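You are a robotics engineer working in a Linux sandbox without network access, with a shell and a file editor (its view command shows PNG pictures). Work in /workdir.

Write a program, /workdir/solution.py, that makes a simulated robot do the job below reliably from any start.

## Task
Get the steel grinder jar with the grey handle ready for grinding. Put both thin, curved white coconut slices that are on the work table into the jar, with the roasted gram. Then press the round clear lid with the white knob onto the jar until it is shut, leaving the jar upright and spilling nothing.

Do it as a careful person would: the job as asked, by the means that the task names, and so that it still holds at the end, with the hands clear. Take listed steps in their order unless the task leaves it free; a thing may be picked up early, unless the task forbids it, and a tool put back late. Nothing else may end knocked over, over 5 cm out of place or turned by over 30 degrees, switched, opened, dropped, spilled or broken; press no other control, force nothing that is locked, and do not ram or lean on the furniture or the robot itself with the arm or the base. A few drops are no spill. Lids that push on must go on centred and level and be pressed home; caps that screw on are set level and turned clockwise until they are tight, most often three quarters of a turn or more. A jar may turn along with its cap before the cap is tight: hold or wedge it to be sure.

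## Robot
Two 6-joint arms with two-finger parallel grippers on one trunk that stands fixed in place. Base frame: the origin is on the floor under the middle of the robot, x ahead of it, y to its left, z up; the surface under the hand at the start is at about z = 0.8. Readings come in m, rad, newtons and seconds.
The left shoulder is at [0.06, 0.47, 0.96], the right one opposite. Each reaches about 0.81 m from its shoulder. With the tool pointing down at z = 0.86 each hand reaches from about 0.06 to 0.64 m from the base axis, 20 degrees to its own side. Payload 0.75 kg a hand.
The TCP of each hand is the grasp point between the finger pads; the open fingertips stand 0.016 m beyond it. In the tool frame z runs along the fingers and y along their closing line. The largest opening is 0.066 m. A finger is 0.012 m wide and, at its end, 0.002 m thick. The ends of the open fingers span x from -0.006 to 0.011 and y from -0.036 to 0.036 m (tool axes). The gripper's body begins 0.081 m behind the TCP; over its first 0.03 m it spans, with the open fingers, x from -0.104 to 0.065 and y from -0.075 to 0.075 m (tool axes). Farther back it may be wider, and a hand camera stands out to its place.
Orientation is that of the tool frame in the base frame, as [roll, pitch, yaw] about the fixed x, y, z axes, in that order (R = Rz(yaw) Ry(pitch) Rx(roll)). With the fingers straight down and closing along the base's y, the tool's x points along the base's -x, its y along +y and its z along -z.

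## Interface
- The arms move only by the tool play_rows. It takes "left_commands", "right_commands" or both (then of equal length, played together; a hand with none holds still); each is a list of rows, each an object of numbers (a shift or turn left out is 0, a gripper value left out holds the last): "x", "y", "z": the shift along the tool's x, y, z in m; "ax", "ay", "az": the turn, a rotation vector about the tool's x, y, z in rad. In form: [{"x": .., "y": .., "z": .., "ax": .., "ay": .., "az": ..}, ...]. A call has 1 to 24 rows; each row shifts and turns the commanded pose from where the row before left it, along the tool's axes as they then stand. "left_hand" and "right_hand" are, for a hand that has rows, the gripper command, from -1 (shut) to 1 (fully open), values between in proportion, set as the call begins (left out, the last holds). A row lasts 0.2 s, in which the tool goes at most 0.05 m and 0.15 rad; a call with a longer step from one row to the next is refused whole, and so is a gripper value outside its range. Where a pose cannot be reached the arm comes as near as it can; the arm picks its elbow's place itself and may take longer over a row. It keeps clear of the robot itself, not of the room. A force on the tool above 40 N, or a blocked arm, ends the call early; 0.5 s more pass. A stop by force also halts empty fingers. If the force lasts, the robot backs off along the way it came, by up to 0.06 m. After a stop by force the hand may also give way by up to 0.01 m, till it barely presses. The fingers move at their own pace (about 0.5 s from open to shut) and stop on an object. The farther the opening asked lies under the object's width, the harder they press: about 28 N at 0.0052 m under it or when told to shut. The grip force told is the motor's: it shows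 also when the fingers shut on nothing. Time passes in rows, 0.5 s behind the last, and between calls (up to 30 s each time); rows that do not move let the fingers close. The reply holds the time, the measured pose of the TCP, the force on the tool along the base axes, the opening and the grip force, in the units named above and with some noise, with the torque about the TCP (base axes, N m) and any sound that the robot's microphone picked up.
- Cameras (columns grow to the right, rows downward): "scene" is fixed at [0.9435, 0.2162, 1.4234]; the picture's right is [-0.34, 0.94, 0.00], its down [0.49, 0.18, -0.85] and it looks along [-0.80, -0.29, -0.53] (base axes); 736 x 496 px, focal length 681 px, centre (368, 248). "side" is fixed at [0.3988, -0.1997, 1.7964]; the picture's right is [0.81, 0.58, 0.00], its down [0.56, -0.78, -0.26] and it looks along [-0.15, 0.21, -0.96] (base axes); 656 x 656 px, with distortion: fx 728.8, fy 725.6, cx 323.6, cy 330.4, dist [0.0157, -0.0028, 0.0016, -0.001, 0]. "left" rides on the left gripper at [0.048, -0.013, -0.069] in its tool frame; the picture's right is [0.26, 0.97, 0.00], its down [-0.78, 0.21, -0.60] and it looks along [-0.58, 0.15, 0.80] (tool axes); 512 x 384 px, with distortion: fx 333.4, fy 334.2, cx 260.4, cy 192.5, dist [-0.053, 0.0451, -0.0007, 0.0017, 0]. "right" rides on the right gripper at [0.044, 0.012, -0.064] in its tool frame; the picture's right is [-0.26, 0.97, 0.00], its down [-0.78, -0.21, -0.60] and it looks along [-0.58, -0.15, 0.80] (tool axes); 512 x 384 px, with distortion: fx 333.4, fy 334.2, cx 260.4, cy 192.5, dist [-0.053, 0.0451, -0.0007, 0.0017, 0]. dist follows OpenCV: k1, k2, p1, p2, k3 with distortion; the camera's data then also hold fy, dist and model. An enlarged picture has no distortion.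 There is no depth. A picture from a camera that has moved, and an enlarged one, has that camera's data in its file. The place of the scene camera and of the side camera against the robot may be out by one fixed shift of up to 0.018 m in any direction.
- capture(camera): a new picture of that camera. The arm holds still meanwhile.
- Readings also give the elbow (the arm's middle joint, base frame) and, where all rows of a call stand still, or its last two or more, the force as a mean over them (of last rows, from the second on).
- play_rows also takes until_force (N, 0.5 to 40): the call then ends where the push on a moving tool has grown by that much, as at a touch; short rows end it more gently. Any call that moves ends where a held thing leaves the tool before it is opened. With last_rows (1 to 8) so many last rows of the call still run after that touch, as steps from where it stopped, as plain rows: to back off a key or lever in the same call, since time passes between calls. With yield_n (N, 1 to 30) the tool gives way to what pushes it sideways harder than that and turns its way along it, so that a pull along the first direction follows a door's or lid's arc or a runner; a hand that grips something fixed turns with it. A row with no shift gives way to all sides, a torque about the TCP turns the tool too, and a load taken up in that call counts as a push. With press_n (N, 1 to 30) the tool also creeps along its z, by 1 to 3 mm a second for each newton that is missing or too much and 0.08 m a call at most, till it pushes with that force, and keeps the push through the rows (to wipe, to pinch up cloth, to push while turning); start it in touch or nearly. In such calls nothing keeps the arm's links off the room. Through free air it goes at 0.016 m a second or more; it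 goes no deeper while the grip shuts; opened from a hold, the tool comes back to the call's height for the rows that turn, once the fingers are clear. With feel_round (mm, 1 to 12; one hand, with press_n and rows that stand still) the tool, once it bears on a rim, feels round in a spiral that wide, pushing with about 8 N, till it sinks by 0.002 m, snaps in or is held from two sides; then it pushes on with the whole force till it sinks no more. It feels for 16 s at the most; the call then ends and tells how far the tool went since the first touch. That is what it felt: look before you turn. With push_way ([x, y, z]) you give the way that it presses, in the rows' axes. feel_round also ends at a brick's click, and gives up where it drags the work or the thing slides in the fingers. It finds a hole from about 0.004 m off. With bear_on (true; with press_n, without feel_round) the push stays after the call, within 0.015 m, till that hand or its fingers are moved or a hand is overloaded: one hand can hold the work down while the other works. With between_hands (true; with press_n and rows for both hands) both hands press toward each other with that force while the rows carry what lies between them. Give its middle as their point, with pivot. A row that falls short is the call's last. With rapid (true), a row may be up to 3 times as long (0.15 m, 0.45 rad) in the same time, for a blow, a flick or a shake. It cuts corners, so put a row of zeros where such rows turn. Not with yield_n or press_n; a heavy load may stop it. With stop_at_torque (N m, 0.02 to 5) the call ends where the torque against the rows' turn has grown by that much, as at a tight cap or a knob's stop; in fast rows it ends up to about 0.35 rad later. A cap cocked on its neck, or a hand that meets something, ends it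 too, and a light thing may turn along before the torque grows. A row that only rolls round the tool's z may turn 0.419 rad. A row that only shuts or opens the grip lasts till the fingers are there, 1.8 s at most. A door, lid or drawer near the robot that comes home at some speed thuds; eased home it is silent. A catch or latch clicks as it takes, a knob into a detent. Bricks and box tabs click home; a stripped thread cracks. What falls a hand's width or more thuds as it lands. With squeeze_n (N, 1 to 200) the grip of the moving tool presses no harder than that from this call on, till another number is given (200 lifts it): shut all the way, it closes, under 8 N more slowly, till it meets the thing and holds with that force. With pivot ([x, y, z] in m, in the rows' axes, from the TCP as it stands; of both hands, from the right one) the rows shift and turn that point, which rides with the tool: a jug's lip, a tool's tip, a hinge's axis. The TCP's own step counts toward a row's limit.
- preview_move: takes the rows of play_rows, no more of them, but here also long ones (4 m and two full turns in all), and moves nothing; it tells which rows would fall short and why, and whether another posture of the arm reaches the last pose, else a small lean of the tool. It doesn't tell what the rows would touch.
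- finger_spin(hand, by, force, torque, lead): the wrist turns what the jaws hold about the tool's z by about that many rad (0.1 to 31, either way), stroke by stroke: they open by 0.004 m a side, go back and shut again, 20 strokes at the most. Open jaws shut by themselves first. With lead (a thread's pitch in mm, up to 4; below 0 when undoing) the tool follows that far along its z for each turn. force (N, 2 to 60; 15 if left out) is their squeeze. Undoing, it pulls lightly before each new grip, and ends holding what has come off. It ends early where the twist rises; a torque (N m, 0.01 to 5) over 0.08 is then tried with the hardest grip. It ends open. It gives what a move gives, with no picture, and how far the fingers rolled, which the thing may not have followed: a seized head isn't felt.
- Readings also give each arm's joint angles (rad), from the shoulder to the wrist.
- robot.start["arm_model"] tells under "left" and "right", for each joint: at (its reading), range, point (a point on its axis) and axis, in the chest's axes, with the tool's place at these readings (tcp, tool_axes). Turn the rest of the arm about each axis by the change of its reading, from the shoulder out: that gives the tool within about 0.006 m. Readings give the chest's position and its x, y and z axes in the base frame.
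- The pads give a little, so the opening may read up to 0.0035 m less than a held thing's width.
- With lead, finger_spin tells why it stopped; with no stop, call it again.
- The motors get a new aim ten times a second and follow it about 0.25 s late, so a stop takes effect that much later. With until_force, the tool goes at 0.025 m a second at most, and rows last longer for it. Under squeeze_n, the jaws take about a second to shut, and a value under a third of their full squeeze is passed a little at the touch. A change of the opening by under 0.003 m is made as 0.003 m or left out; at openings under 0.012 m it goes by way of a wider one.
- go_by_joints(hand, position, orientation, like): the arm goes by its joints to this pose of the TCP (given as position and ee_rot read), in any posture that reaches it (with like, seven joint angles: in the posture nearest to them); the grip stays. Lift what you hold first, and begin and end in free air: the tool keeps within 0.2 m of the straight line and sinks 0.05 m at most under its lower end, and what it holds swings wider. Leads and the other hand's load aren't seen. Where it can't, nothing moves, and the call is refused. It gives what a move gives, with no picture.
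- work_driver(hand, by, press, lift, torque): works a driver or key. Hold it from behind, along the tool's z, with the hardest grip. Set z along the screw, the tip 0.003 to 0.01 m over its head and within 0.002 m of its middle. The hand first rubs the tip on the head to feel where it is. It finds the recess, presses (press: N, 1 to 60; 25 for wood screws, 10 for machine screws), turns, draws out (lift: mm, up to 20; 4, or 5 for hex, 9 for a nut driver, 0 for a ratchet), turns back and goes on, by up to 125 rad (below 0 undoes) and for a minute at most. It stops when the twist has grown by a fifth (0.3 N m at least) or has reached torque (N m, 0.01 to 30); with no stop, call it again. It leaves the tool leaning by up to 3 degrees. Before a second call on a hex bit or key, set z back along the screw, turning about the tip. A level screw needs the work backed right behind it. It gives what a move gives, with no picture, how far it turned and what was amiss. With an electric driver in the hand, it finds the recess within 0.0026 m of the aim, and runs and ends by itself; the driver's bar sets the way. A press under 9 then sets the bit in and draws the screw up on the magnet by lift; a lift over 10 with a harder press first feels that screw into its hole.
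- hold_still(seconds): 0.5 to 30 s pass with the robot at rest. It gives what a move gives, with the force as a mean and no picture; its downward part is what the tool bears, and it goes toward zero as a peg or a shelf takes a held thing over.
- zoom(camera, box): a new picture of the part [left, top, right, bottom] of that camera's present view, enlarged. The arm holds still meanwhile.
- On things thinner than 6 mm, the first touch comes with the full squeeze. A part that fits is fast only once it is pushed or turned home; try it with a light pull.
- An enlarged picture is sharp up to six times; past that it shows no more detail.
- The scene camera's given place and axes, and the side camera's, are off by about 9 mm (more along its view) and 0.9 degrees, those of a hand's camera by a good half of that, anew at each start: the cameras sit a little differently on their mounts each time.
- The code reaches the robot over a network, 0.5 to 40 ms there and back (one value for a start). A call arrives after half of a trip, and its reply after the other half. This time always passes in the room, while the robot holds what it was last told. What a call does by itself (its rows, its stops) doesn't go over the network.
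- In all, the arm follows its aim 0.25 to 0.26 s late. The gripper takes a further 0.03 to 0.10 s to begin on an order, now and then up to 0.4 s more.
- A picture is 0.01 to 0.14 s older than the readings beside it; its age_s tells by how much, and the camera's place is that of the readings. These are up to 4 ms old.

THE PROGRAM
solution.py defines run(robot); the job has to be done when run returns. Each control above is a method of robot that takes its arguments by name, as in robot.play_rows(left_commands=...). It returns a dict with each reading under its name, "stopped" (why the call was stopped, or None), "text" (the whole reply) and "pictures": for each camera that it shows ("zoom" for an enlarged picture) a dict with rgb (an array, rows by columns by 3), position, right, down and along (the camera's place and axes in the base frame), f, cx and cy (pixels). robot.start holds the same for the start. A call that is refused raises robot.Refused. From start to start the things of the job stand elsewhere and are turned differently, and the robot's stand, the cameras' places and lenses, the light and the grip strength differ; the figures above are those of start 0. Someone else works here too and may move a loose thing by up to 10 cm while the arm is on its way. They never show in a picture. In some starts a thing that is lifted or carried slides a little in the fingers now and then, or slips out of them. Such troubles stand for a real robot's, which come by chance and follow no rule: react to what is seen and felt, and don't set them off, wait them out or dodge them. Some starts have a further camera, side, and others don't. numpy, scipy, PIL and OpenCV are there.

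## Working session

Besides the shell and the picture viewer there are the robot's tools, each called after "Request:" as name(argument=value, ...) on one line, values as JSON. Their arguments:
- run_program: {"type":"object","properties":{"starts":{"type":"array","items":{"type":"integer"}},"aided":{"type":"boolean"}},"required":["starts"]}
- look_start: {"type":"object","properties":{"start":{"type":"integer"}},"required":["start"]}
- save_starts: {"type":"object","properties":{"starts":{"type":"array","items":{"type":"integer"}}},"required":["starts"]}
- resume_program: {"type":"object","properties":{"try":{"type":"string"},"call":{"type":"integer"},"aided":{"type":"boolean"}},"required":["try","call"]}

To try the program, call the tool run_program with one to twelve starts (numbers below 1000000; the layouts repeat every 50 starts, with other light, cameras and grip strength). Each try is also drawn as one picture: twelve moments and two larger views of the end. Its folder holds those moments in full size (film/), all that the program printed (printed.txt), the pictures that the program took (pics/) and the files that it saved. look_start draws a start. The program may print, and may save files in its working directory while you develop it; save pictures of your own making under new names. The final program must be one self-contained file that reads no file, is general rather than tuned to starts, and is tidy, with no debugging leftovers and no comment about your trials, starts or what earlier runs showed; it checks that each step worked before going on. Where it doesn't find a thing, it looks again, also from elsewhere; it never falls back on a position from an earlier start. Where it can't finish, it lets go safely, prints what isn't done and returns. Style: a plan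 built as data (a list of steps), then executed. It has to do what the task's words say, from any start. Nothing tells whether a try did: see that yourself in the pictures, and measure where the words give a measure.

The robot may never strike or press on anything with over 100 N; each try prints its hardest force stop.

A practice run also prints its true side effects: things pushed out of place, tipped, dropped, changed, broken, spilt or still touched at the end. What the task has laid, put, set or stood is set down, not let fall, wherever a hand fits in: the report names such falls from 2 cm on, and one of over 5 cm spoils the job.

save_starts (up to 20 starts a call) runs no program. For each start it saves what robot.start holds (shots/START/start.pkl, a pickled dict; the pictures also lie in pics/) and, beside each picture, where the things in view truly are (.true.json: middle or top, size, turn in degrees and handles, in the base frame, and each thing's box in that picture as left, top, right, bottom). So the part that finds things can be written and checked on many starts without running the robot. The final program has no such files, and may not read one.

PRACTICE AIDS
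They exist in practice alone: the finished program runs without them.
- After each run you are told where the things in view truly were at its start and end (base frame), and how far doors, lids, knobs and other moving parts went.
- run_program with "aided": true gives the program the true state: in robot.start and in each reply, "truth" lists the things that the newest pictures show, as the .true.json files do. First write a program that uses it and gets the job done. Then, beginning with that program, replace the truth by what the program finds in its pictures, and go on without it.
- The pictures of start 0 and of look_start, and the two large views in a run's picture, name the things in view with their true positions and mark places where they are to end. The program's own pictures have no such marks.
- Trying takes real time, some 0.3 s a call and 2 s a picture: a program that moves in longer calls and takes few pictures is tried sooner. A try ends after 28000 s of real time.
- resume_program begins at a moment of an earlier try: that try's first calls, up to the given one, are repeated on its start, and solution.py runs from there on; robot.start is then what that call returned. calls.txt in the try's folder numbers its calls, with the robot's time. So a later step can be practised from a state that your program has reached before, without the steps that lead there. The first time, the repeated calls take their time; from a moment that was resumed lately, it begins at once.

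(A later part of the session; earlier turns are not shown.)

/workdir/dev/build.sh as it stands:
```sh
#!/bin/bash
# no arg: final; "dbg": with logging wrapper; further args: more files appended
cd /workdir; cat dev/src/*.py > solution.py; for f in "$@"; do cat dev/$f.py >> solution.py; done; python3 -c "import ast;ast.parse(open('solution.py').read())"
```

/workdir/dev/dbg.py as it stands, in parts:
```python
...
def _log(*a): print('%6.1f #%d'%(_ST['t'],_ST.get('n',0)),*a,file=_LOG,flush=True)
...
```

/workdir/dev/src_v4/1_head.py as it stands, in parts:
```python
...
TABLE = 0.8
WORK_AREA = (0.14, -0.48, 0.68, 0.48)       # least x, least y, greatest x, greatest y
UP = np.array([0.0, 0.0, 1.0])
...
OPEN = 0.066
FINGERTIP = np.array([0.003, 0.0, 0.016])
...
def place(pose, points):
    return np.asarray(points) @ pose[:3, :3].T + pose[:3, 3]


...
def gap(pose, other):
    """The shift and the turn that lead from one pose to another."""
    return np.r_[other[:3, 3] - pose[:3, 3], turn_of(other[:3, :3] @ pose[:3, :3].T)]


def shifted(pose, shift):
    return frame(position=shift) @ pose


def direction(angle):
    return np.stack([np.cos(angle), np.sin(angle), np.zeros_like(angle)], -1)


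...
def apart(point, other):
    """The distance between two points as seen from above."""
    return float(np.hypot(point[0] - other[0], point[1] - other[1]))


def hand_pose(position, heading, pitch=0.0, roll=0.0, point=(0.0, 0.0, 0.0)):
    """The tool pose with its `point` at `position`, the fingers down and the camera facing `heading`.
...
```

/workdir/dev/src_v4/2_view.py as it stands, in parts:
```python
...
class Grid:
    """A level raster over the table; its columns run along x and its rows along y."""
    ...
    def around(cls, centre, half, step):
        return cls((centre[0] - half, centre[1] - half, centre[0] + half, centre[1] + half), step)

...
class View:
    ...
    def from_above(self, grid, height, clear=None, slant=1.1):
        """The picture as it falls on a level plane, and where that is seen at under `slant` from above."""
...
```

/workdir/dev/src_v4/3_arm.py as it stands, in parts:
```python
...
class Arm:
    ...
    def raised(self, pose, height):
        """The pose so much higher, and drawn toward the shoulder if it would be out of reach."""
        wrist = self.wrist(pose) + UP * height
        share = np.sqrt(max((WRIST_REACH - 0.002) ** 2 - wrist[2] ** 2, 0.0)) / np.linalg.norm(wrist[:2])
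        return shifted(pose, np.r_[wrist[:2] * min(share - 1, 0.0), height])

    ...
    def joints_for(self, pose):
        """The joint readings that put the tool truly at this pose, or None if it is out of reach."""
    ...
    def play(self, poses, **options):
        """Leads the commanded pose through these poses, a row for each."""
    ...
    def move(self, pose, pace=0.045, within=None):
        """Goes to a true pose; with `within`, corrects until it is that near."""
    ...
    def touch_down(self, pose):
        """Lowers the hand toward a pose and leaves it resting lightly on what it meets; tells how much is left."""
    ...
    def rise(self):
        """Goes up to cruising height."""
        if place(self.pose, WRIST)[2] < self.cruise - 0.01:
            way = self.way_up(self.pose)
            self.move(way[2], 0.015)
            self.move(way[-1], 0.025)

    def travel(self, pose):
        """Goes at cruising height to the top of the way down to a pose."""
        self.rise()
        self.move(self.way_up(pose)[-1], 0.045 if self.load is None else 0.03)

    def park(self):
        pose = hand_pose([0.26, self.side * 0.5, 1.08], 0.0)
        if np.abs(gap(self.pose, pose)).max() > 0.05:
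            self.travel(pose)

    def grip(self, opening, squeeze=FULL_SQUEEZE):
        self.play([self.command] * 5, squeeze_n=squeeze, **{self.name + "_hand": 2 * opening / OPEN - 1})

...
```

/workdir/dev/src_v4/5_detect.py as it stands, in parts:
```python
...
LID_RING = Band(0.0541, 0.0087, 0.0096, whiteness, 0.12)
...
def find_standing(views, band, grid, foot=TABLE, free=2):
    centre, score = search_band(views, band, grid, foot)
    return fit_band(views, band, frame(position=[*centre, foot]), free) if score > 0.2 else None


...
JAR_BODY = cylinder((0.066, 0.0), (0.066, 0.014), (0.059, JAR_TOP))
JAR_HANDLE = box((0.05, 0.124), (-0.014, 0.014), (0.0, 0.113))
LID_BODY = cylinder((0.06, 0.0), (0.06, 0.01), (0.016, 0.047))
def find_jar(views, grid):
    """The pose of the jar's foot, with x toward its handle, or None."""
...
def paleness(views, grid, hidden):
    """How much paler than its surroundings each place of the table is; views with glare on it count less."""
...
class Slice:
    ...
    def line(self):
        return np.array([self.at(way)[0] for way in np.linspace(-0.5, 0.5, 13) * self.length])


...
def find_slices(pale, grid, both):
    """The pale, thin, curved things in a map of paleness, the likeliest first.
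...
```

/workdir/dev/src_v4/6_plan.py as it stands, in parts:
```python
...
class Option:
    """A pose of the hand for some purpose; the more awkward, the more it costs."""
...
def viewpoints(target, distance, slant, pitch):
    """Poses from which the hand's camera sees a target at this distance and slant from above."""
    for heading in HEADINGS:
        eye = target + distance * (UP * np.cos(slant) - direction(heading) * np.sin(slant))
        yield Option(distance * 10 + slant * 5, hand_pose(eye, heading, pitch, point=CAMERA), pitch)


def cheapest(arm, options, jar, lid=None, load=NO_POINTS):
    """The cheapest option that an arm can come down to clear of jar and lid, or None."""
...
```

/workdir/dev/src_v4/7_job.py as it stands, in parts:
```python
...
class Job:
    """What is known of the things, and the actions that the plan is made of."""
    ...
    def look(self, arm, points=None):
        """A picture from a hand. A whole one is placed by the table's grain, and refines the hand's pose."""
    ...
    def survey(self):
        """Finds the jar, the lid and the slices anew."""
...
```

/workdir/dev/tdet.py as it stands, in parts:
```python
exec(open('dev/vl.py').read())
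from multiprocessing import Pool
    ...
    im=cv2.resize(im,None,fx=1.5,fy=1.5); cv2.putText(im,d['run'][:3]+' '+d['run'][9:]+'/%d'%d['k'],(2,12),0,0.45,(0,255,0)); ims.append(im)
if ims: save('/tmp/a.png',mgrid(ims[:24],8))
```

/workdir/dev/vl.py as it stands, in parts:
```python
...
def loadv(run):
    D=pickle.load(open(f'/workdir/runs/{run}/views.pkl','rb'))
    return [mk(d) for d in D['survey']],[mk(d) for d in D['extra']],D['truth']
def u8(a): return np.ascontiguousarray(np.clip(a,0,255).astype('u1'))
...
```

```bash
cd /workdir; grep -h "survey" runs/043_*/log.txt | cut -c1-260; cat > dev/e21.py <<'E'

def _preview(arm,pose):
    step=gap(np.eye(4),np.linalg.inv(arm.command)@pose)
    r=arm.robot.preview_move(**{arm.name+'_commands':[dict(zip(("x","y","z","ax","ay","az"),step.tolist()))]})
    return r
def _exp(robot):
    job=Job(robot); arm=job.arms[1]; job.arms[0].park()
    arm.move(hand_pose([0.3,-0.2,1.0],0.0))
    r=_preview(arm,hand_pose([0.3,-0.2,0.85],0.0)); _log({k:v for k,v in r.items() if k!='pictures'})
    seen={}
    for pitch in (0,10,-10,-30,30):
      for heading in range(-150,181,30):
        out=[]
        for x,y in ((0.22,-0.18),(0.22,-0.3),(0.22,-0.1),(0.22,0.0),(0.25,-0.18),(0.25,-0.3),(0.28,-0.3),(0.28,-0.18)):
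            P=hand_pose([x,y,0.8],np.radians(heading),np.radians(pitch),point=FINGERTIP)
            j=arm.joints_for(P)
            try: t=_preview(arm,P)['text']
            except robot.Refused as e: t='REF '+str(e)
            import re
            key=re.sub(r'[-\d.]+','#',t); k=seen.setdefault(key,(len(seen),t))[0]
            out.append('%d%s'%(k,'' if j is not None else '*'))
        _log(pitch,heading,*out)
    for k,t in seen.values(): _log(k,t)
    _log(arm.limits, arm.points, arm.axes, arm.rest)
_run=_exp
_KEEP=False
E
dev/build.sh dbg e21
```

```text
  99.2 #38 survey 7.0s jar [304.   53.5] 0 lid [381.7 202.  800. ] [([357.9, -59.6], [17.9, 46.6, 8.1], 0.63), ([511.9, -110.8], [33.8, 51.8, 5.8], 0.23)]
 102.3 #38 survey 7.3s jar [431.5  63.4] 16 lid [387.3 243.2 800. ] [([334.0, -125.5], [18.4, 46.9, 7.6], 0.62), ([449.3, -178.1], [39.5, 55.0, 8.4], 0.35)]
 103.3 #38 survey 7.5s jar [368.3   2.9] -2 lid [392.8 149.  800. ] [([427.4, -154.3], [36.9, 54.8, 8.3], 0.62), ([582.7, -429.9], [103.9, 64.1, 6.0], 0.54)]
 102.8 #38 survey 7.5s jar [385.   21.5] 6 lid [384.4 192.5 800. ] [([258.9, -214.9], [18.9, 46.2, 7.1], 0.42), ([526.9, -160.8], [41.8, 53.2, 6.9], 0.29)]
 103.1 #39 survey 7.5s jar [297.3 -41.9] 90 lid [388.8 151.4 800. ] [([272.9, -154.2], [18.5, 47.0, 7.1], 0.52), ([483.0, -141.0], [35.9, 55.5, 7.4], 0.33)]
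 102.2 #38 survey 7.5s jar [445.6  -7.6] -86 lid [380.4 149.2 800. ] [([273.4, -258.8], [18.4, 45.2, 7.2], 0.44), ([408.1, -228.0], [38.1, 55.8, 8.9], 0.4)]
```

Request:
run_program(starts=[20], aided=true)

```text
start 20: the program ran to its end; ended at 15 s after 484 calls; force stops 0; side effects: none; picture: runs/044_start20/film.png
truly, at the start (base frame, m): coconut slice middle [0.54, -0.151, 0.803], turned -55.0 degrees; grinder jar middle [0.415, 0.029, 0.856], turned -175.0 degrees; coconut slice middle [0.275, -0.214, 0.803], turned 119.0 degrees; lid latch middle [0.488, 0.035, 0.904], slid to 0.0 (shut 0.0, open 0.009); jar spindle middle [0.392, 0.027, 0.831], turned to -0.0 degrees (shut 0.0, open 360.0); grinder jar lid middle [0.39, 0.2, 0.823], turned -90.0 degrees
truly, at the end (base frame, m): coconut slice middle [0.54, -0.151, 0.803], turned -55.0 degrees; grinder jar middle [0.415, 0.029, 0.856], turned -175.0 degrees; coconut slice middle [0.275, -0.214, 0.803], turned 119.0 degrees; jar spindle middle [0.392, 0.027, 0.831], turned to -0.0 degrees (shut 0.0, open 360.0); lid latch middle [0.488, 0.035, 0.904], slid to 0.0 (shut 0.0, open 0.009); dough ball middle [0.555, -0.41, 0.816]; tablespoon middle [0.621, -0.145, 0.809], turned -101.0 degrees; steel bowl middle [0.565, 0.55, 0.828], turned -90.0 degrees; small steel plate middle [0.575, -0.45, 0.809], turned -90.0 degrees; kitchen scale tare button middle [0.517, 0.706, 0.819], slid to -0.0 (shut 0.0, open 0.002); grinder jar lid middle [0.39, 0.2, 0.823], turned -90.0 degrees; dough ball middle [0.614, -0.451, 0.817]; measuring cup middle [0.7, -0.32, 0.817], turned -98.0 degrees
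truly, parts that move: lid latch slides from 0 (shut) to 9 (open) mm: 0 at the start, 0 to 0 on the way, 0 at the end; jar spindle turns from 0 (shut) to 360 (open) degrees: -0 at the start, -0 to -0 on the way, -0 at the end; kitchen scale tare button slides from 0 (shut) to 2 (open) mm: -0 at the start, -0 to -0 on the way, -0 at the end
```

```bash
cd /workdir; grep -v "   [lr] \[" runs/044_start20/log.txt | cut -c1-700
```

```text
   0.0 #0       truth coconut slice0.052 [ 0.54  -0.151  0.803] 34 -55.0
   0.0 #0       truth coconut slice0.043 [ 0.275 -0.214  0.803] 8 119.0
   0.0 #0       truth jar spindle [0.392 0.027 0.831] None None
   0.0 #0       truth grinder jar lid [0.39  0.2   0.823] 0 -90.0
   9.0 #4 {'stopped': None, 'text': 'every row is in reach', 'every row is in reach': '', 'truth': [{'name': 'coconut slice', 'centre': [0.54, -0.151, 0.803], 'size': [0.052, 0.018, 0.01], 'yaw': -55.0, 'tilt': 34, 'foot_top_z': [0.793, 0.812]}, {'name': 'grinder jar', 'centre': [0.415, 0.029, 0.856], 'size': [0.177, 0.131, 0.112], 'yaw': -175.0, 'tilt': 0, 'foot_top_z': [0.8, 0.912], 'handles': [[0.495, 0.037, 0.855]]}, {'name': 'coconut slice', 'centre': [0.275, -0.214, 0.803], 'size': [0.043, 0.024, 0.005], 'yaw': 119.0, 'tilt': 8, 'foot_top_z': [0.797, 0.808]}, {'name': 'jar spindle', 'centre': [0.392, 0.027, 0.831], 'moves': 'turns', 'axis': [0.0, 0.0, 1.0], 'pivot': [0.392, 0.027, 0.8]
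   9.0 #12 0 -150 0 0 0 0 0 0 0* 0
   9.0 #20 0 -120 1* 2 1* 1 3* 3 3 3*
   9.0 #28 0 -90 2 2 2 2 3 3 3 3
   9.0 #36 0 -60 2 2 3 3 3 3 3 3
   9.0 #44 0 -30 3 3 3 3 3 3 3 3
   9.0 #52 0 0 3 3 3 3 3 3 3 3
   9.0 #60 0 30 3 3 3 3 3 3 3 3
   9.0 #68 0 60 3 2 3 3 3 3 3 3
   9.0 #76 0 90 2 2 2 2 3 3 3 3
   9.0 #84 0 120 2 2 2 2 3 3 3 3
   9.0 #92 0 150 3 3 3 3 3 3 3 3
   9.0 #100 0 180 3 3 3 3 3 3 3 3
   9.0 #108 10 -150 0 0 0 0 0 0* 0* 0
   9.0 #116 10 -120 1* 2* 0* 0* 3* 3 3 3*
   9.0 #124 10 -90 2 2 2 2 3 3 3 3
   9.0 #132 10 -60 2 2 2 2 3 3 3 3
   9.0 #140 10 -30 3 3 3 3 3 3 3 3
   9.0 #148 10 0 3 3 3 3 3 3 3 3
   9.0 #156 10 30 3 3 3 3 3 3 3 3
   9.0 #164 10 60 2 2 2 2 3 3 3 3
   9.0 #172 10 90 2 2 2 2 3 3 3 3
   9.0 #180 10 120 3 3 3 3 3 3 3 3
   9.0 #188 10 150 3 3 3 3 3 3 3 3
   9.0 #196 10 180 3 3 3 3 3 3 3 3
   9.0 #204 -10 -150 0 1 0 0 0 0 0 0
   9.0 #212 -10 -120 2* 2 1* 1 3* 3 3 3*
   9.0 #220 -10 -90 2 2 2 2 3 3 3 3
   9.0 #228 -10 -60 3 3 3 3 3 3 3 3
   9.0 #236 -10 -30 3 3 3 3 3 3 3 3
   9.0 #244 -10 0 3 3 3 3 3 3 3 3
   9.0 #252 -10 30 3 3 3 3 3 3 3 3
   9.0 #260 -10 60 3 3 3 3 3 3 3 3
   9.0 #268 -10 90 2 2 2 2 3 3 3 3
   9.0 #276 -10 120 2 2 2 2 3 3 3 3
   9.0 #284 -10 150 3 3 3 3 3 3 3 3
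   9.0 #292 -10 180 0 0 0 0 0 0 0 0
   9.0 #300 -30 -150 1 4* 1 1 0 1* 1* 0*
   9.0 #308 -30 -120 4* 4* 4* 1* 3* 2* 3* 3*
   9.0 #316 -30 -90 2 2 2* 2 3 3 3 3
   9.0 #324 -30 -60 3 3 3 3 3 3 3 3
   9.0 #332 -30 -30 3 3 3 3 3 3 3 3
   9.0 #340 -30 0 3 3 3 3 3 3 3 3
   9.0 #348 -30 30 3 3 3 3 3 3 3 3
   9.0 #356 -30 60 3 3 3 1* 3 3 3 3
   9.0 #364 -30 90 2 2 2 2* 3 3 3 3
   9.0 #372 -30 120 4 4 4 4 3 3 3 3
   9.0 #380 -30 150 2 2 2 2 3 3 3 3
   9.0 #388 -30 180 0 1 0 0 0 0 0 0
   9.0 #396 30 -150 0 0* 0 0 0 0* 1* 0
   9.0 #404 30 -120 1* 3* 0* 0* 1* 3* 3 3*
   9.0 #412 30 -90 2 2 2 2* 3 3 3 3
   9.0 #420 30 -60 2 4 2 4 3 3 3 3
   9.0 #428 30 -30 2 2 2 2 3 3 3 3
   9.0 #436 30 0 3 3 3 3 3 3 3 3
   9.0 #444 30 30 2 2* 2 2 3 3* 5* 3*
   9.0 #452 30 60 2* 4* 2* 2* 5* 3* 3* 5*
   9.0 #460 30 90 2 2 2 2 3 3 3 3
   9.0 #468 30 120 3 3 3 3 3 3 3 3
   9.0 #476 30 150 3 3 3 3 3 3 3 3
   9.0 #484 30 180 3 3 3 3 3 3 3 3
   9.0 #484 0 right hand would fall short: row 1 (row 1: joint 6 at its end (1 is at the shoulder); short by 0.045 m and 0.576 rad; another posture of the arm reaches the last pose)
   9.0 #484 1 right hand would fall short: row 1 (row 1: joint 6 at its end (1 is at the shoulder); short by 0.008 m and 0.087 rad; no clear posture reaches the last pose from here; it does with the tool turned by [0.14, 0.227, 0.0] rad about the base axes)
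   9.0 #484 2 right hand would fall short: row 1 (row 1: the arm would meet the robot's body; short by 0.008 m and 0.07 rad; no clear posture reaches the last pose from here; it does with the tool turned by [0.14, 0.227, 0.0] rad about the base axes)
   9.0 #484 3 every row is in reach
   9.0 #484 4 right hand would fall short: row 1 (row 1: the arm would meet the robot's body; short by 0.047 m and 0.524 rad; no clear posture reaches the last pose from here)
   9.0 #484 5 right hand would fall short: row 1 (row 1: the arm can't take that pose from this posture; short by 0.016 m and 0.052 rad; another posture of the arm reaches the last pose)
   9.0 #484 [[-3.0543  3.0543]
 [-1.8151  1.2217]
 [ 0.0349  3.1067]
 [-3.0543  3.0543]
 [-1.8326  2.1991]
 [-3.0543  3.0543]] [[ 0.0599 -0.4702  0.912 ]
 [ 0.0599 -0.4702  0.9601]
 [ 0.1131 -0.3794  1.2473]
 [ 0.2095 -0.215   1.308 ]
 [ 0.2576 -0.1328  1.3383]
 [ 0.257  -0.1336  1.2335]] [[ 0.      0.      1.    ]
 [-0.8627  0.5057  0.    ]
 [-0.8627  0.5057  0.    ]
 [ 0.4819  0.8221  0.3033]
 [-0.8629  0.5053  0.0013]
 [-0.0058 -0.0073 -1.    ]] [1.0406 0.1552 1.1074 0.0014 1.8883 1.0388]
   9.0 #484 real time 45.05555081367493 23:15:18
```

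```bash
cd /workdir; cat dev/sv.py; cat dev/tdet.py; cat dev/src/2_view.py; cat > /tmp/a.py <<'E'
exec(open('dev/vl.py').read())
_,V,T=loadv('043_start2')
V=V[:12]
area=Grid(WORK_AREA,0.001)
jar=find_jar(V,Grid(WORK_AREA,0.002)); lid=find_standing(V,LID_RING,Grid(WORK_AREA,0.002))
hidden = place(jar, JAR_BODY), place(jar, JAR_HANDLE), place(lid, LID_BODY)
p=paleness(V,area,hidden)
for a in find_slices(p,area,True): print(a)
tot=0;n=0
for v in V:
    rgb,seen=v.from_above(area,TABLE+0.004); tot=tot+rgb*seen[...,None]; n=n+seen
im=np.hstack([u8(tot/np.maximum(n,1)[...,None]),np.repeat(u8(p*200+60)[...,None],3,2)])
cv2.imwrite('/tmp/a.png',im[...,::-1])
print([t for t in T if 'coco' in t['name']])
E
python3 /tmp/a.py
```

```text
exec(open('dev/vl.py').read())
import re
def surveys(run):
    _,V,T=loadv(run); out=[]; last=[]; tr={}
    for l in open(f'runs/{run}/log.txt'):
        m=re.search(r' look (\d+) ',l)
        if m: last.append((int(m.group(1)),'zoom' in l))
        m=re.search(r'truth (coconut slice[\d.]+) \[(.*?)\] (\S+) (\S+)',l)
        if m: tr[m.group(1)]=(np.array(m.group(2).split(),float),m.group(3))
        m=re.search(r' survey .*jar \[(.*?)\] (\S+) lid \[(.*?)\]',l)
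        if m:
            jar=frame(turn(UP*np.radians(float(m.group(2)))),np.r_[np.array(m.group(1).split(),float)/1e3,TABLE]); lid=frame(position=np.array(m.group(3).split(),float)/1e3)
            if not out: S=V[:12]
            else:
                idx=[i for i,z in last]
                # the sweep: twelve whole pictures in a row
                k=max(i for i in range(len(last)-11) if not any(z for _,z in last[i:i+12]))
                ks=[i for i in range(len(last)-11) if not any(z for _,z in last[i:i+12])]
                def high(i): return all(V[j].hand[2,3]>0.98 for j,_ in last[i:i+12]) and abs(V[last[i][0]].hand[0,3]-0.2)<0.02
                k=max([i for i in ks if high(i)] or [k])
                S=[V[i] for i,_ in last[k:k+12]]
            out.append((S,jar,lid,dict(tr))); last=[]
    return out
exec(open('dev/vl.py').read())
from multiprocessing import Pool
cv2.setNumThreads(1)
D=[d for d in pickle.load(open('dev/pales.pkl','rb')) if d['run'][:3]>='029' and d['tr'] and not (d['k']==0 and d['run'][:3]<'032')]; g=Grid(WORK_AREA,0.001)
def work(i):
    d=D[i]; pale=d['pale'].astype('f8'); edge=0.215 if d['lid'][0,3]<0.415 else 0.265
    F=find_slices(pale,g,True)
    T=[(k,c,tl) for k,(c,tl) in d['tr'].items() if 0.795<c[2]<0.83 and c[0]>0.14]
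    row=lambda a:np.r_[a.radius*1e3,a.length*1e3,a.width*1e3,a.merit,getattr(a,'f',[]),a.middle[:2]]
    ok=[any(apart(a.middle,c)<0.024 for _,c,_ in T) for a in F]
    return [row(a) for a,o in zip(F,ok) if o],[(i,row(a)) for a,o in zip(F,ok) if not o],[(i,c) for k,c,tl in T if not any(apart(a.middle,c)<0.024 for a in F)]
with Pool(2) as p: R=p.map(work,range(len(D)))
TP,FP,MI=(sum((r[k] for r in R),[]) for k in range(3))
print('TP',len(TP)); print(np.percentile(TP,[0,1,5,50,95,99,100],axis=0).round(2))
print('FP',len(FP))
print('lowTP',np.sort(np.array(TP)[:,3])[:12].round(2))
for i,r in sorted(FP,key=lambda e:-e[1][3])[:6]: print(D[i]['run'],D[i]['k'],r.round(2))
print('miss',[(D[i]['run'],D[i]['k']) for i,c in MI])
ims=[]
for i,c in MI+[(i,r[-2:]) for i,r in FP]:
    d=D[i]; a,b=np.round((c[:2]-g.box[:2])/g.step).astype(int); P=np.pad(d['pale'].astype('f4'),60); im=u8(np.dstack([P[b:b+120,a:a+120]*300]*3))
    im=cv2.resize(im,None,fx=1.5,fy=1.5); cv2.putText(im,d['run'][:3]+' '+d['run'][9:]+'/%d'%d['k'],(2,12),0,0.45,(0,255,0)); ims.append(im)
if ims: save('/tmp/a.png',mgrid(ims[:24],8))
# ---------------------------------------------------------------------------------- pictures

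@dataclass
class Grid:
    """A level raster over the table; its columns run along x and its rows along y."""
    box: tuple
    step: float

    @classmethod
    def around(cls, centre, half, step):
        return cls((centre[0] - half, centre[1] - half, centre[0] + half, centre[1] + half), step)

    @property
    def size(self):
        return tuple(round((self.box[i + 2] - self.box[i]) / self.step) + 1 for i in (0, 1))

    def xy(self, cells):
        return np.asarray(cells, float) * self.step + self.box[:2]

    def points(self):
        return self.xy(np.stack(np.meshgrid(*map(np.arange, self.size)), -1))


class View:
    """A hand camera's picture without distortion, and the camera's pose."""

    def __init__(self, picture, opening):
        self.lens = np.array([[picture["f"], 0, picture["cx"]],
                              [0, picture.get("fy", picture["f"]), picture["cy"]], [0, 0, 1.0]])
        height, width = picture["rgb"].shape[:2]
        bend = np.array(picture.get("dist", np.zeros(5)), float)
        maps = cv2.initUndistortRectifyMap(self.lens, bend, None, self.lens, (width, height), cv2.CV_32F)
        self.rgb = cv2.remap(picture["rgb"], *maps, cv2.INTER_CUBIC, borderMode=cv2.BORDER_REPLICATE)
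        self.rgb = self.rgb.astype(np.float32)
        self.clear = np.zeros((height, width), np.uint8)
        self.clear[2:-2, 2:-2] = 1
        axes = np.array([picture["right"], picture["down"], picture["along"]]).T
        self.pose = frame(turn(turn_of(axes)), picture["position"])
        self.opening = opening
        self.joints = None
        self.hand = None

    def pixels(self, points):
        local = (np.asarray(points) - self.pose[:3, 3]) @ self.pose[:3, :3]
        return local[..., :2] / np.maximum(local[..., 2:], 0.005) * self.lens.diagonal()[:2] + self.lens[:2, 2]

    def rays(self, pixels):
        """The rays through these pixels, in the camera's axes."""
        return np.c_[(pixels - self.lens[:2, 2]) / self.lens.diagonal()[:2], np.ones(len(pixels))]

    def without(self, points, margin=0.012):
        """The mask of clear pixels, less the outline of a convex body and a margin (rad) round it."""
        hull = cv2.convexHull(self.pixels(points).round().astype(np.int32))
        mask = cv2.fillConvexPoly(self.clear.copy(), hull, 0)
        return cv2.polylines(mask, [hull], True, 0, 2 * round(margin * self.lens[0, 0]) + 1)

    def mask_fingers(self):
        for side in (-1, 1):
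            self.clear = self.without(place(self.hand, finger_corners(side, self.opening)))

    def from_above(self, grid, height, clear=None, slant=1.1):
        """The picture as it falls on a level plane, and where that is seen at under `slant` from above."""
        corner = np.r_[grid.box[:2], height] - self.pose[:3, 3]
        warp = self.lens @ self.pose[:3, :3].T @ np.c_[np.eye(3)[:, :2] * grid.step, corner]
        blur = 0.4 * grid.step * self.lens[0, 0] / (self.pose[2, 3] - height)
        rgb = cv2.GaussianBlur(self.rgb, (0, 0), blur) if blur > 0.6 else self.rgb
        rgb = cv2.warpPerspective(rgb, warp, grid.size, flags=cv2.INTER_LINEAR | cv2.WARP_INVERSE_MAP)
        seen = cv2.warpPerspective(self.clear if clear is None else clear, warp, grid.size,
                                   flags=cv2.INTER_NEAREST | cv2.WARP_INVERSE_MAP)
        offset = np.linalg.norm(grid.points() - self.pose[:2, 3], axis=-1)
        return rgb, (seen > 0) & (offset < np.tan(slant) * (self.pose[2, 3] - height))


def masked_blur(image, seen, sigma):
    weight = seen.astype(np.float32)
    return (cv2.GaussianBlur(image * weight, (0, 0), sigma)
            / np.maximum(cv2.GaussianBlur(weight, (0, 0), sigma), 1e-3))


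Slice(centre=array([ 0.4547, -0.1295]), radius=np.float64(0.036860515849128146), facing=np.float64(-2.4015506204422423), length=np.float64(0.05477164046950999), width=np.float64(0.008273015441578406), merit=0.6225909455299917)
Slice(centre=array([ 0.5932, -0.5333]), radius=np.float64(0.10389943980345968), facing=np.float64(1.6719299207402976), length=np.float64(0.06410865694607845), width=np.float64(0.006046857603611667), merit=0.54174104538788)
Slice(centre=array([ 0.3001, -0.1033]), radius=np.float64(0.018190037544067852), facing=np.float64(-0.7471269385952815), length=np.float64(0.04733119708010425), width=np.float64(0.007348193003746118), merit=0.4768156676352772)
[{'name': 'coconut slice', 'centre': [0.428, -0.155, 0.803], 'size': [0.052, 0.018, 0.01], 'yaw': -58.0, 'tilt': 34, 'foot_top_z': [0.793, 0.812]}, {'name': 'coconut slice', 'centre': [0.305, -0.11, 0.803], 'size': [0.043, 0.024, 0.005], 'yaw': -114.0, 'tilt': 8, 'foot_top_z': [0.797, 0.808]}]
```

View /tmp/a.png

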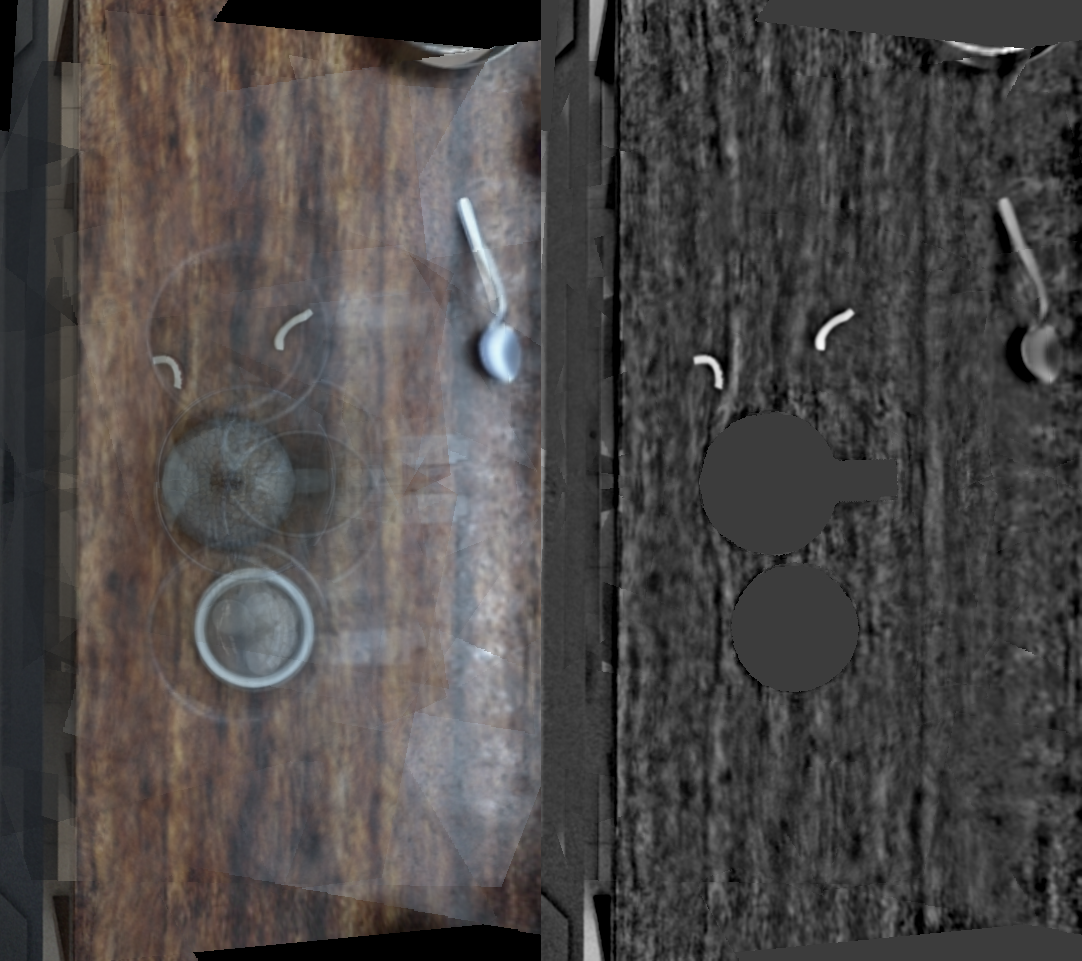

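```bash
cd /workdir
cat > dev/e22.py <<'E'

import random, json
def _tr(name):
    return [v for k,v in _ST['last'].items() if k.startswith(name)][0]
_OUT=open('res.jsonl','w')
def _refind(job,arm,name):
    arm.load=None; arm.rise(); arm.grip(OPEN); job.look(arm)
    c=_tr(name)[0].copy(); c[2]=TABLE; views=[]
    for slant in (5,25):
        o=cheapest(arm,viewpoints(c,0.25,np.radians(slant),np.radians(-20+slant*0.6)),job.jar)
        if o is None: continue
        arm.move(o.pose); views.append(job.look(arm))
    g=Grid.around(c[:2],0.07,0.001)
    arcs=[a for a in find_slices(paleness(views,g,()),g,False) if apart(a.middle,c)<0.025]
    return arcs[0] if arcs else None
def _low(heading,pitch):
    if not pitch: return FINGERTIP
    P=hand_pose([0,0,0],heading,pitch); ends=place(P,[FINGERTIP+[s*0.005,0,0] for s in(-1,1)]); k=ends[:,2].argmin()
    return FINGERTIP+[(2*k-1)*0.005,0,0]
def _exp(robot):
    job=Job(robot); rnd=random.Random(int(robot.start['left_position'][0]*1e6)+5)
    job.survey(); arm=job.arms[1]; job.arms[0].park()
    arcs={('coconut slice0.05' if a.radius>0.027 else 'coconut slice0.04'):a for a in job.slices if a.radius<0.09}; job.slices=[]
    for n,(name,arc) in enumerate(arcs.items()):
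        end=_ST['t']+330; home=np.array([0.36,-0.2-0.13*n,TABLE])
        while _ST['t']<end and arc is not None:
            for _ in range(60):
                mode=rnd.choice(['top','topn','rake']); pitch=np.radians(rnd.choice([0,15,30,30,-15,-30])); heading=rnd.uniform(-np.pi,np.pi)
                d=home+0.05*direction(np.array(rnd.uniform(0,6.3)))-arc.middle; d=d/np.linalg.norm(d); ang=np.arctan2(d[1],d[0])
                if mode=='rake':
                    heading=ang+rnd.choice([0,np.pi]); c=arc.line.mean(0); back=((arc.line-c)@d).min()
                    P=hand_pose(c+d*(back-0.016),heading,pitch,point=FINGERTIP); P=shifted(P,UP*0.005*abs(np.sin(pitch))); op=0.012; L=0.08
                else:
                    P=hand_pose(arc.middle,heading,pitch,point=_low(heading,pitch)); op=0.0; L=0.06
                g=cheapest(arm,[Option(0,P,pitch,op)],job.jar,job.lid)
                if g and cheapest(arm,[Option(0,shifted(P,d*L),pitch,op)],job.jar,job.lid): break
            else: break
            R=dict(n=_ST['n'],kind=name[-1],mode=mode,pitch=round(np.degrees(pitch)),tilt0=_tr(name)[1],fs=[],
                   rel=round(np.degrees((ang-arc.facing+np.pi)%(2*np.pi)-np.pi)),hrel=round(np.degrees((ang-heading+np.pi)%(2*np.pi)-np.pi)))
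            c0=_tr(name)[0].copy()
            try:
                arm.rise(); arm.grip(op,7.5); arm.travel(g.pose)
                arm.move(arm.raised(g.pose,0.028),0.02); job.look(arm)
                if mode=='rake': R['left']=arm.touch_down(shifted(g.pose,-UP*0.002))
                else: R['left']=arm.touch_down(shifted(g.pose,UP*0.002))
                R['fs'].append(arm.force[2]); R['z']=[(arm.pose-g.pose)[2,3]]
                start=arm.pose
                if mode=='topn':
                    way=np.linalg.inv(arm.read_pose)[:3,:3]@-UP
                    arm.play([shifted(arm.command,d*s) for s in np.linspace(0,L,16)[1:]],press_n=3,push_way=way.tolist()); R['fs'].append(arm.force[2]); R['z'].append((arm.pose-g.pose)[2,3])
                else:
                    for s in np.arange(0.015,L+0.001,0.015):
                        arm.move(shifted(start,d*s),0.008); R['fs'].append(arm.force[2]); R['z'].append((arm.pose-g.pose)[2,3])
                R['hand']=float((arm.pose-start)[:3,3]@d)
            except Trouble as e: R['err']=str(e)[-60:]
            arc=_refind(job,arm,name); m=_tr(name)[0]-c0; R['went']=[float(m@d),float(np.cross(d,m)[2])]; R['tilt']=_tr(name)[1]
            print(json.dumps(R),file=_OUT,flush=True)
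_run=_exp
_KEEP=False
E
dev/build.sh dbg e22
```

```text
(no output)
```

Request:
run_program(starts=[12,20,24,27], aided=true)

```text
start 12: the program ran to its end; ended at 795 s after 424 calls; force stops 1, the hardest at 40 N; side effects: none; picture: runs/045_start12/film.png
truly, at the start (base frame, m): coconut slice middle [0.45, -0.175, 0.803], turned 77.0 degrees; grinder jar middle [0.457, 0.073, 0.856], turned -166.0 degrees; coconut slice middle [0.33, -0.119, 0.803], turned -86.0 degrees; lid latch middle [0.528, 0.09, 0.904], slid to 0.0 (shut 0.0, open 0.009); grinder jar lid middle [0.39, 0.25, 0.823], turned -90.0 degrees; jar spindle middle [0.435, 0.068, 0.831], turned to -0.0 degrees (shut 0.0, open 360.0)
truly, at the end (base frame, m): coconut slice middle [0.365, -0.278, 0.803], turned 168.0 degrees; grinder jar middle [0.457, 0.073, 0.856], turned -166.0 degrees; coconut slice middle [0.365, -0.203, 0.803], turned -98.0 degrees; small steel plate middle [0.575, -0.4, 0.809], turned -90.0 degrees; grinder jar lid middle [0.39, 0.25, 0.823], turned -90.0 degrees; measuring cup middle [0.7, -0.27, 0.817], turned -98.0 degrees; tablespoon middle [0.621, -0.095, 0.809], turned -101.0 degrees; steel bowl middle [0.565, 0.6, 0.828], turned -90.0 degrees; jar spindle middle [0.435, 0.068, 0.831], turned to -0.0 degrees (shut 0.0, open 360.0)
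truly, parts that move: lid latch slides from 0 (shut) to 9 (open) mm: 0 at the start, 0 to 0 on the way, 0 at the end; jar spindle turns from 0 (shut) to 360 (open) degrees: -0 at the start, -0 to -0 on the way, -0 at the end; kitchen scale tare button slides from 0 (shut) to 2 (open) mm: -0 at the start, -0 to -0 on the way, -0 at the end

start 20: the program ran to its end; ended at 792 s after 430 calls; force stops 2, the hardest at 40 N; side effects: none; picture: runs/045_start20/film.png
truly, at the start (base frame, m): coconut slice middle [0.54, -0.151, 0.803], turned -55.0 degrees; grinder jar middle [0.415, 0.029, 0.856], turned -175.0 degrees; coconut slice middle [0.275, -0.214, 0.803], turned 119.0 degrees; lid latch middle [0.488, 0.035, 0.904], slid to 0.0 (shut 0.0, open 0.009); jar spindle middle [0.392, 0.027, 0.831], turned to -0.0 degrees (shut 0.0, open 360.0); grinder jar lid middle [0.39, 0.2, 0.823], turned -90.0 degrees
truly, at the end (base frame, m): coconut slice middle [0.343, -0.344, 0.803], turned -20.0 degrees; grinder jar middle [0.415, 0.029, 0.856], turned -175.0 degrees; coconut slice middle [0.421, -0.17, 0.803], turned 171.0 degrees; dough ball middle [0.555, -0.41, 0.816]; small steel plate middle [0.575, -0.45, 0.809], turned -90.0 degrees; measuring cup middle [0.7, -0.32, 0.817], turned -98.0 degrees; tablespoon middle [0.621, -0.145, 0.809], turned -101.0 degrees; steel bowl middle [0.565, 0.55, 0.828], turned -90.0 degrees; kitchen scale tare button middle [0.517, 0.706, 0.819], slid to -0.0 (shut 0.0, open 0.002); grinder jar lid middle [0.39, 0.2, 0.823], turned -90.0 degrees; jar spindle middle [0.392, 0.027, 0.831], turned to -0.0 degrees (shut 0.0, open 360.0); lid latch middle [0.488, 0.035, 0.904], slid to 0.0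 (shut 0.0, open 0.009)
truly, parts that move: lid latch slides from 0 (shut) to 9 (open) mm: 0 at the start, 0 to 0 on the way, 0 at the end; jar spindle turns from 0 (shut) to 360 (open) degrees: -0 at the start, -0 to -0 on the way, -0 at the end; kitchen scale tare button slides from 0 (shut) to 2 (open) mm: -0 at the start, -0 to -0 on the way, -0 at the end

start 24: the program ran to its end; ended at 793 s after 417 calls; force stops 1, the hardest at 40 N; side effects: none; picture: runs/045_start24/film.png
truly, at the start (base frame, m): coconut slice middle [0.49, -0.144, 0.803], turned -47.0 degrees; grinder jar middle [0.296, -0.022, 0.856], turned -88.0 degrees; coconut slice middle [0.27, -0.151, 0.803], turned -134.0 degrees; lid latch middle [0.294, 0.051, 0.904], slid to 0.0 (shut 0.0, open 0.009); jar spindle middle [0.297, -0.045, 0.831], turned to -0.0 degrees (shut 0.0, open 360.0); grinder jar lid middle [0.39, 0.15, 0.823], turned -90.0 degrees; tablespoon middle [0.621, -0.195, 0.809], turned -101.0 degrees
truly, at the end (base frame, m): coconut slice middle [0.353, -0.316, 0.803], turned -21.0 degrees; grinder jar middle [0.296, -0.022, 0.856], turned -88.0 degrees; coconut slice middle [0.298, -0.132, 0.803], turned -152.0 degrees; jar spindle middle [0.297, -0.045, 0.831], turned to -0.0 degrees (shut 0.0, open 360.0); tablespoon middle [0.621, -0.195, 0.809], turned -101.0 degrees; dough ball middle [0.555, -0.46, 0.816]; lid latch middle [0.294, 0.051, 0.904], slid to 0.0 (shut 0.0, open 0.009); small steel plate middle [0.575, -0.5, 0.809], turned -90.0 degrees; dough ball middle [0.614, -0.501, 0.817]; measuring cup middle [0.7, -0.37, 0.817], turned -98.0 degrees; kitchen scale tare button middle [0.517, 0.655, 0.819], slid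 to -0.0 (shut 0.0, open 0.002); steel bowl middle [0.565, 0.5, 0.828], turned -90.0 degrees; grinder jar lid middle [0.39, 0.15, 0.823], turned -90.0 degrees
truly, parts that move: lid latch slides from 0 (shut) to 9 (open) mm: 0 at the start, 0 to 0 on the way, 0 at the end; jar spindle turns from 0 (shut) to 360 (open) degrees: -0 at the start, -0 to -0 on the way, -0 at the end; kitchen scale tare button slides from 0 (shut) to 2 (open) mm: -0 at the start, -0 to -0 on the way, -0 at the end; speed dial turns from 0 (shut) to 135 (open) degrees: 0 at the start, 0 to 0 on the way, 0 at the end

start 27: the program ran to its end; ended at 543 s after 286 calls; force stops 1, the hardest at 40 N; side effects: none; picture: runs/045_start27/film.png
truly, at the start (base frame, m): coconut slice middle [0.411, -0.23, 0.803], turned 103.0 degrees; grinder jar middle [0.456, -0.031, 0.856], turned 92.0 degrees; coconut slice middle [0.286, -0.255, 0.803], turned 178.0 degrees; lid latch middle [0.458, -0.104, 0.904], slid to 0.0 (shut 0.0, open 0.009); grinder jar lid middle [0.39, 0.15, 0.823], turned -90.0 degrees; jar spindle middle [0.455, -0.008, 0.831], turned to -0.0 degrees (shut 0.0, open 360.0)
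truly, at the end (base frame, m): coconut slice middle [0.343, -0.28, 0.803], turned 80.0 degrees; grinder jar middle [0.456, -0.031, 0.856], turned 92.0 degrees; coconut slice middle [0.378, -0.218, 0.803], turned 137.0 degrees; lid latch middle [0.458, -0.104, 0.904], slid to 0.0 (shut 0.0, open 0.009); dough ball middle [0.555, -0.46, 0.816]; jar spindle middle [0.455, -0.008, 0.831], turned to -0.0 degrees (shut 0.0, open 360.0); tablespoon middle [0.621, -0.195, 0.809], turned -101.0 degrees; dough ball middle [0.549, -0.536, 0.816]; small steel plate middle [0.575, -0.5, 0.809], turned -90.0 degrees; kitchen scale tare button middle [0.517, 0.655, 0.819], slid to -0.0 (shut 0.0, open 0.002); steel bowl middle [0.565, 0.5, 0.828], turned -90.0 degrees; dough ball middle [0.614, -0.501, 0.817]; measuring cup middle [0.7, -0.37, 0.817], turned -98.0 degrees
truly, parts that move: lid latch slides from 0 (shut) to 9 (open) mm: 0 at the start, 0 to 0 on the way, 0 at the end; jar spindle turns from 0 (shut) to 360 (open) degrees: -0 at the start, -0 to -0 on the way, -0 at the end; kitchen scale tare button slides from 0 (shut) to 2 (open) mm: -0 at the start, -0 to -0 on the way, -0 at the end; pulse button slides from 0 (shut) to 4 (open) mm: -0 at the start, -0 to -0 on the way, -0 at the end; speed dial turns from 0 (shut) to 135 (open) degrees: 0 at the start, 0 to 0 on the way, 0 at the end; drive coupler turns from 0 (shut) to 360 (open) degrees: -0 at the start, -0 to -0 on the way, -0 at the end
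```

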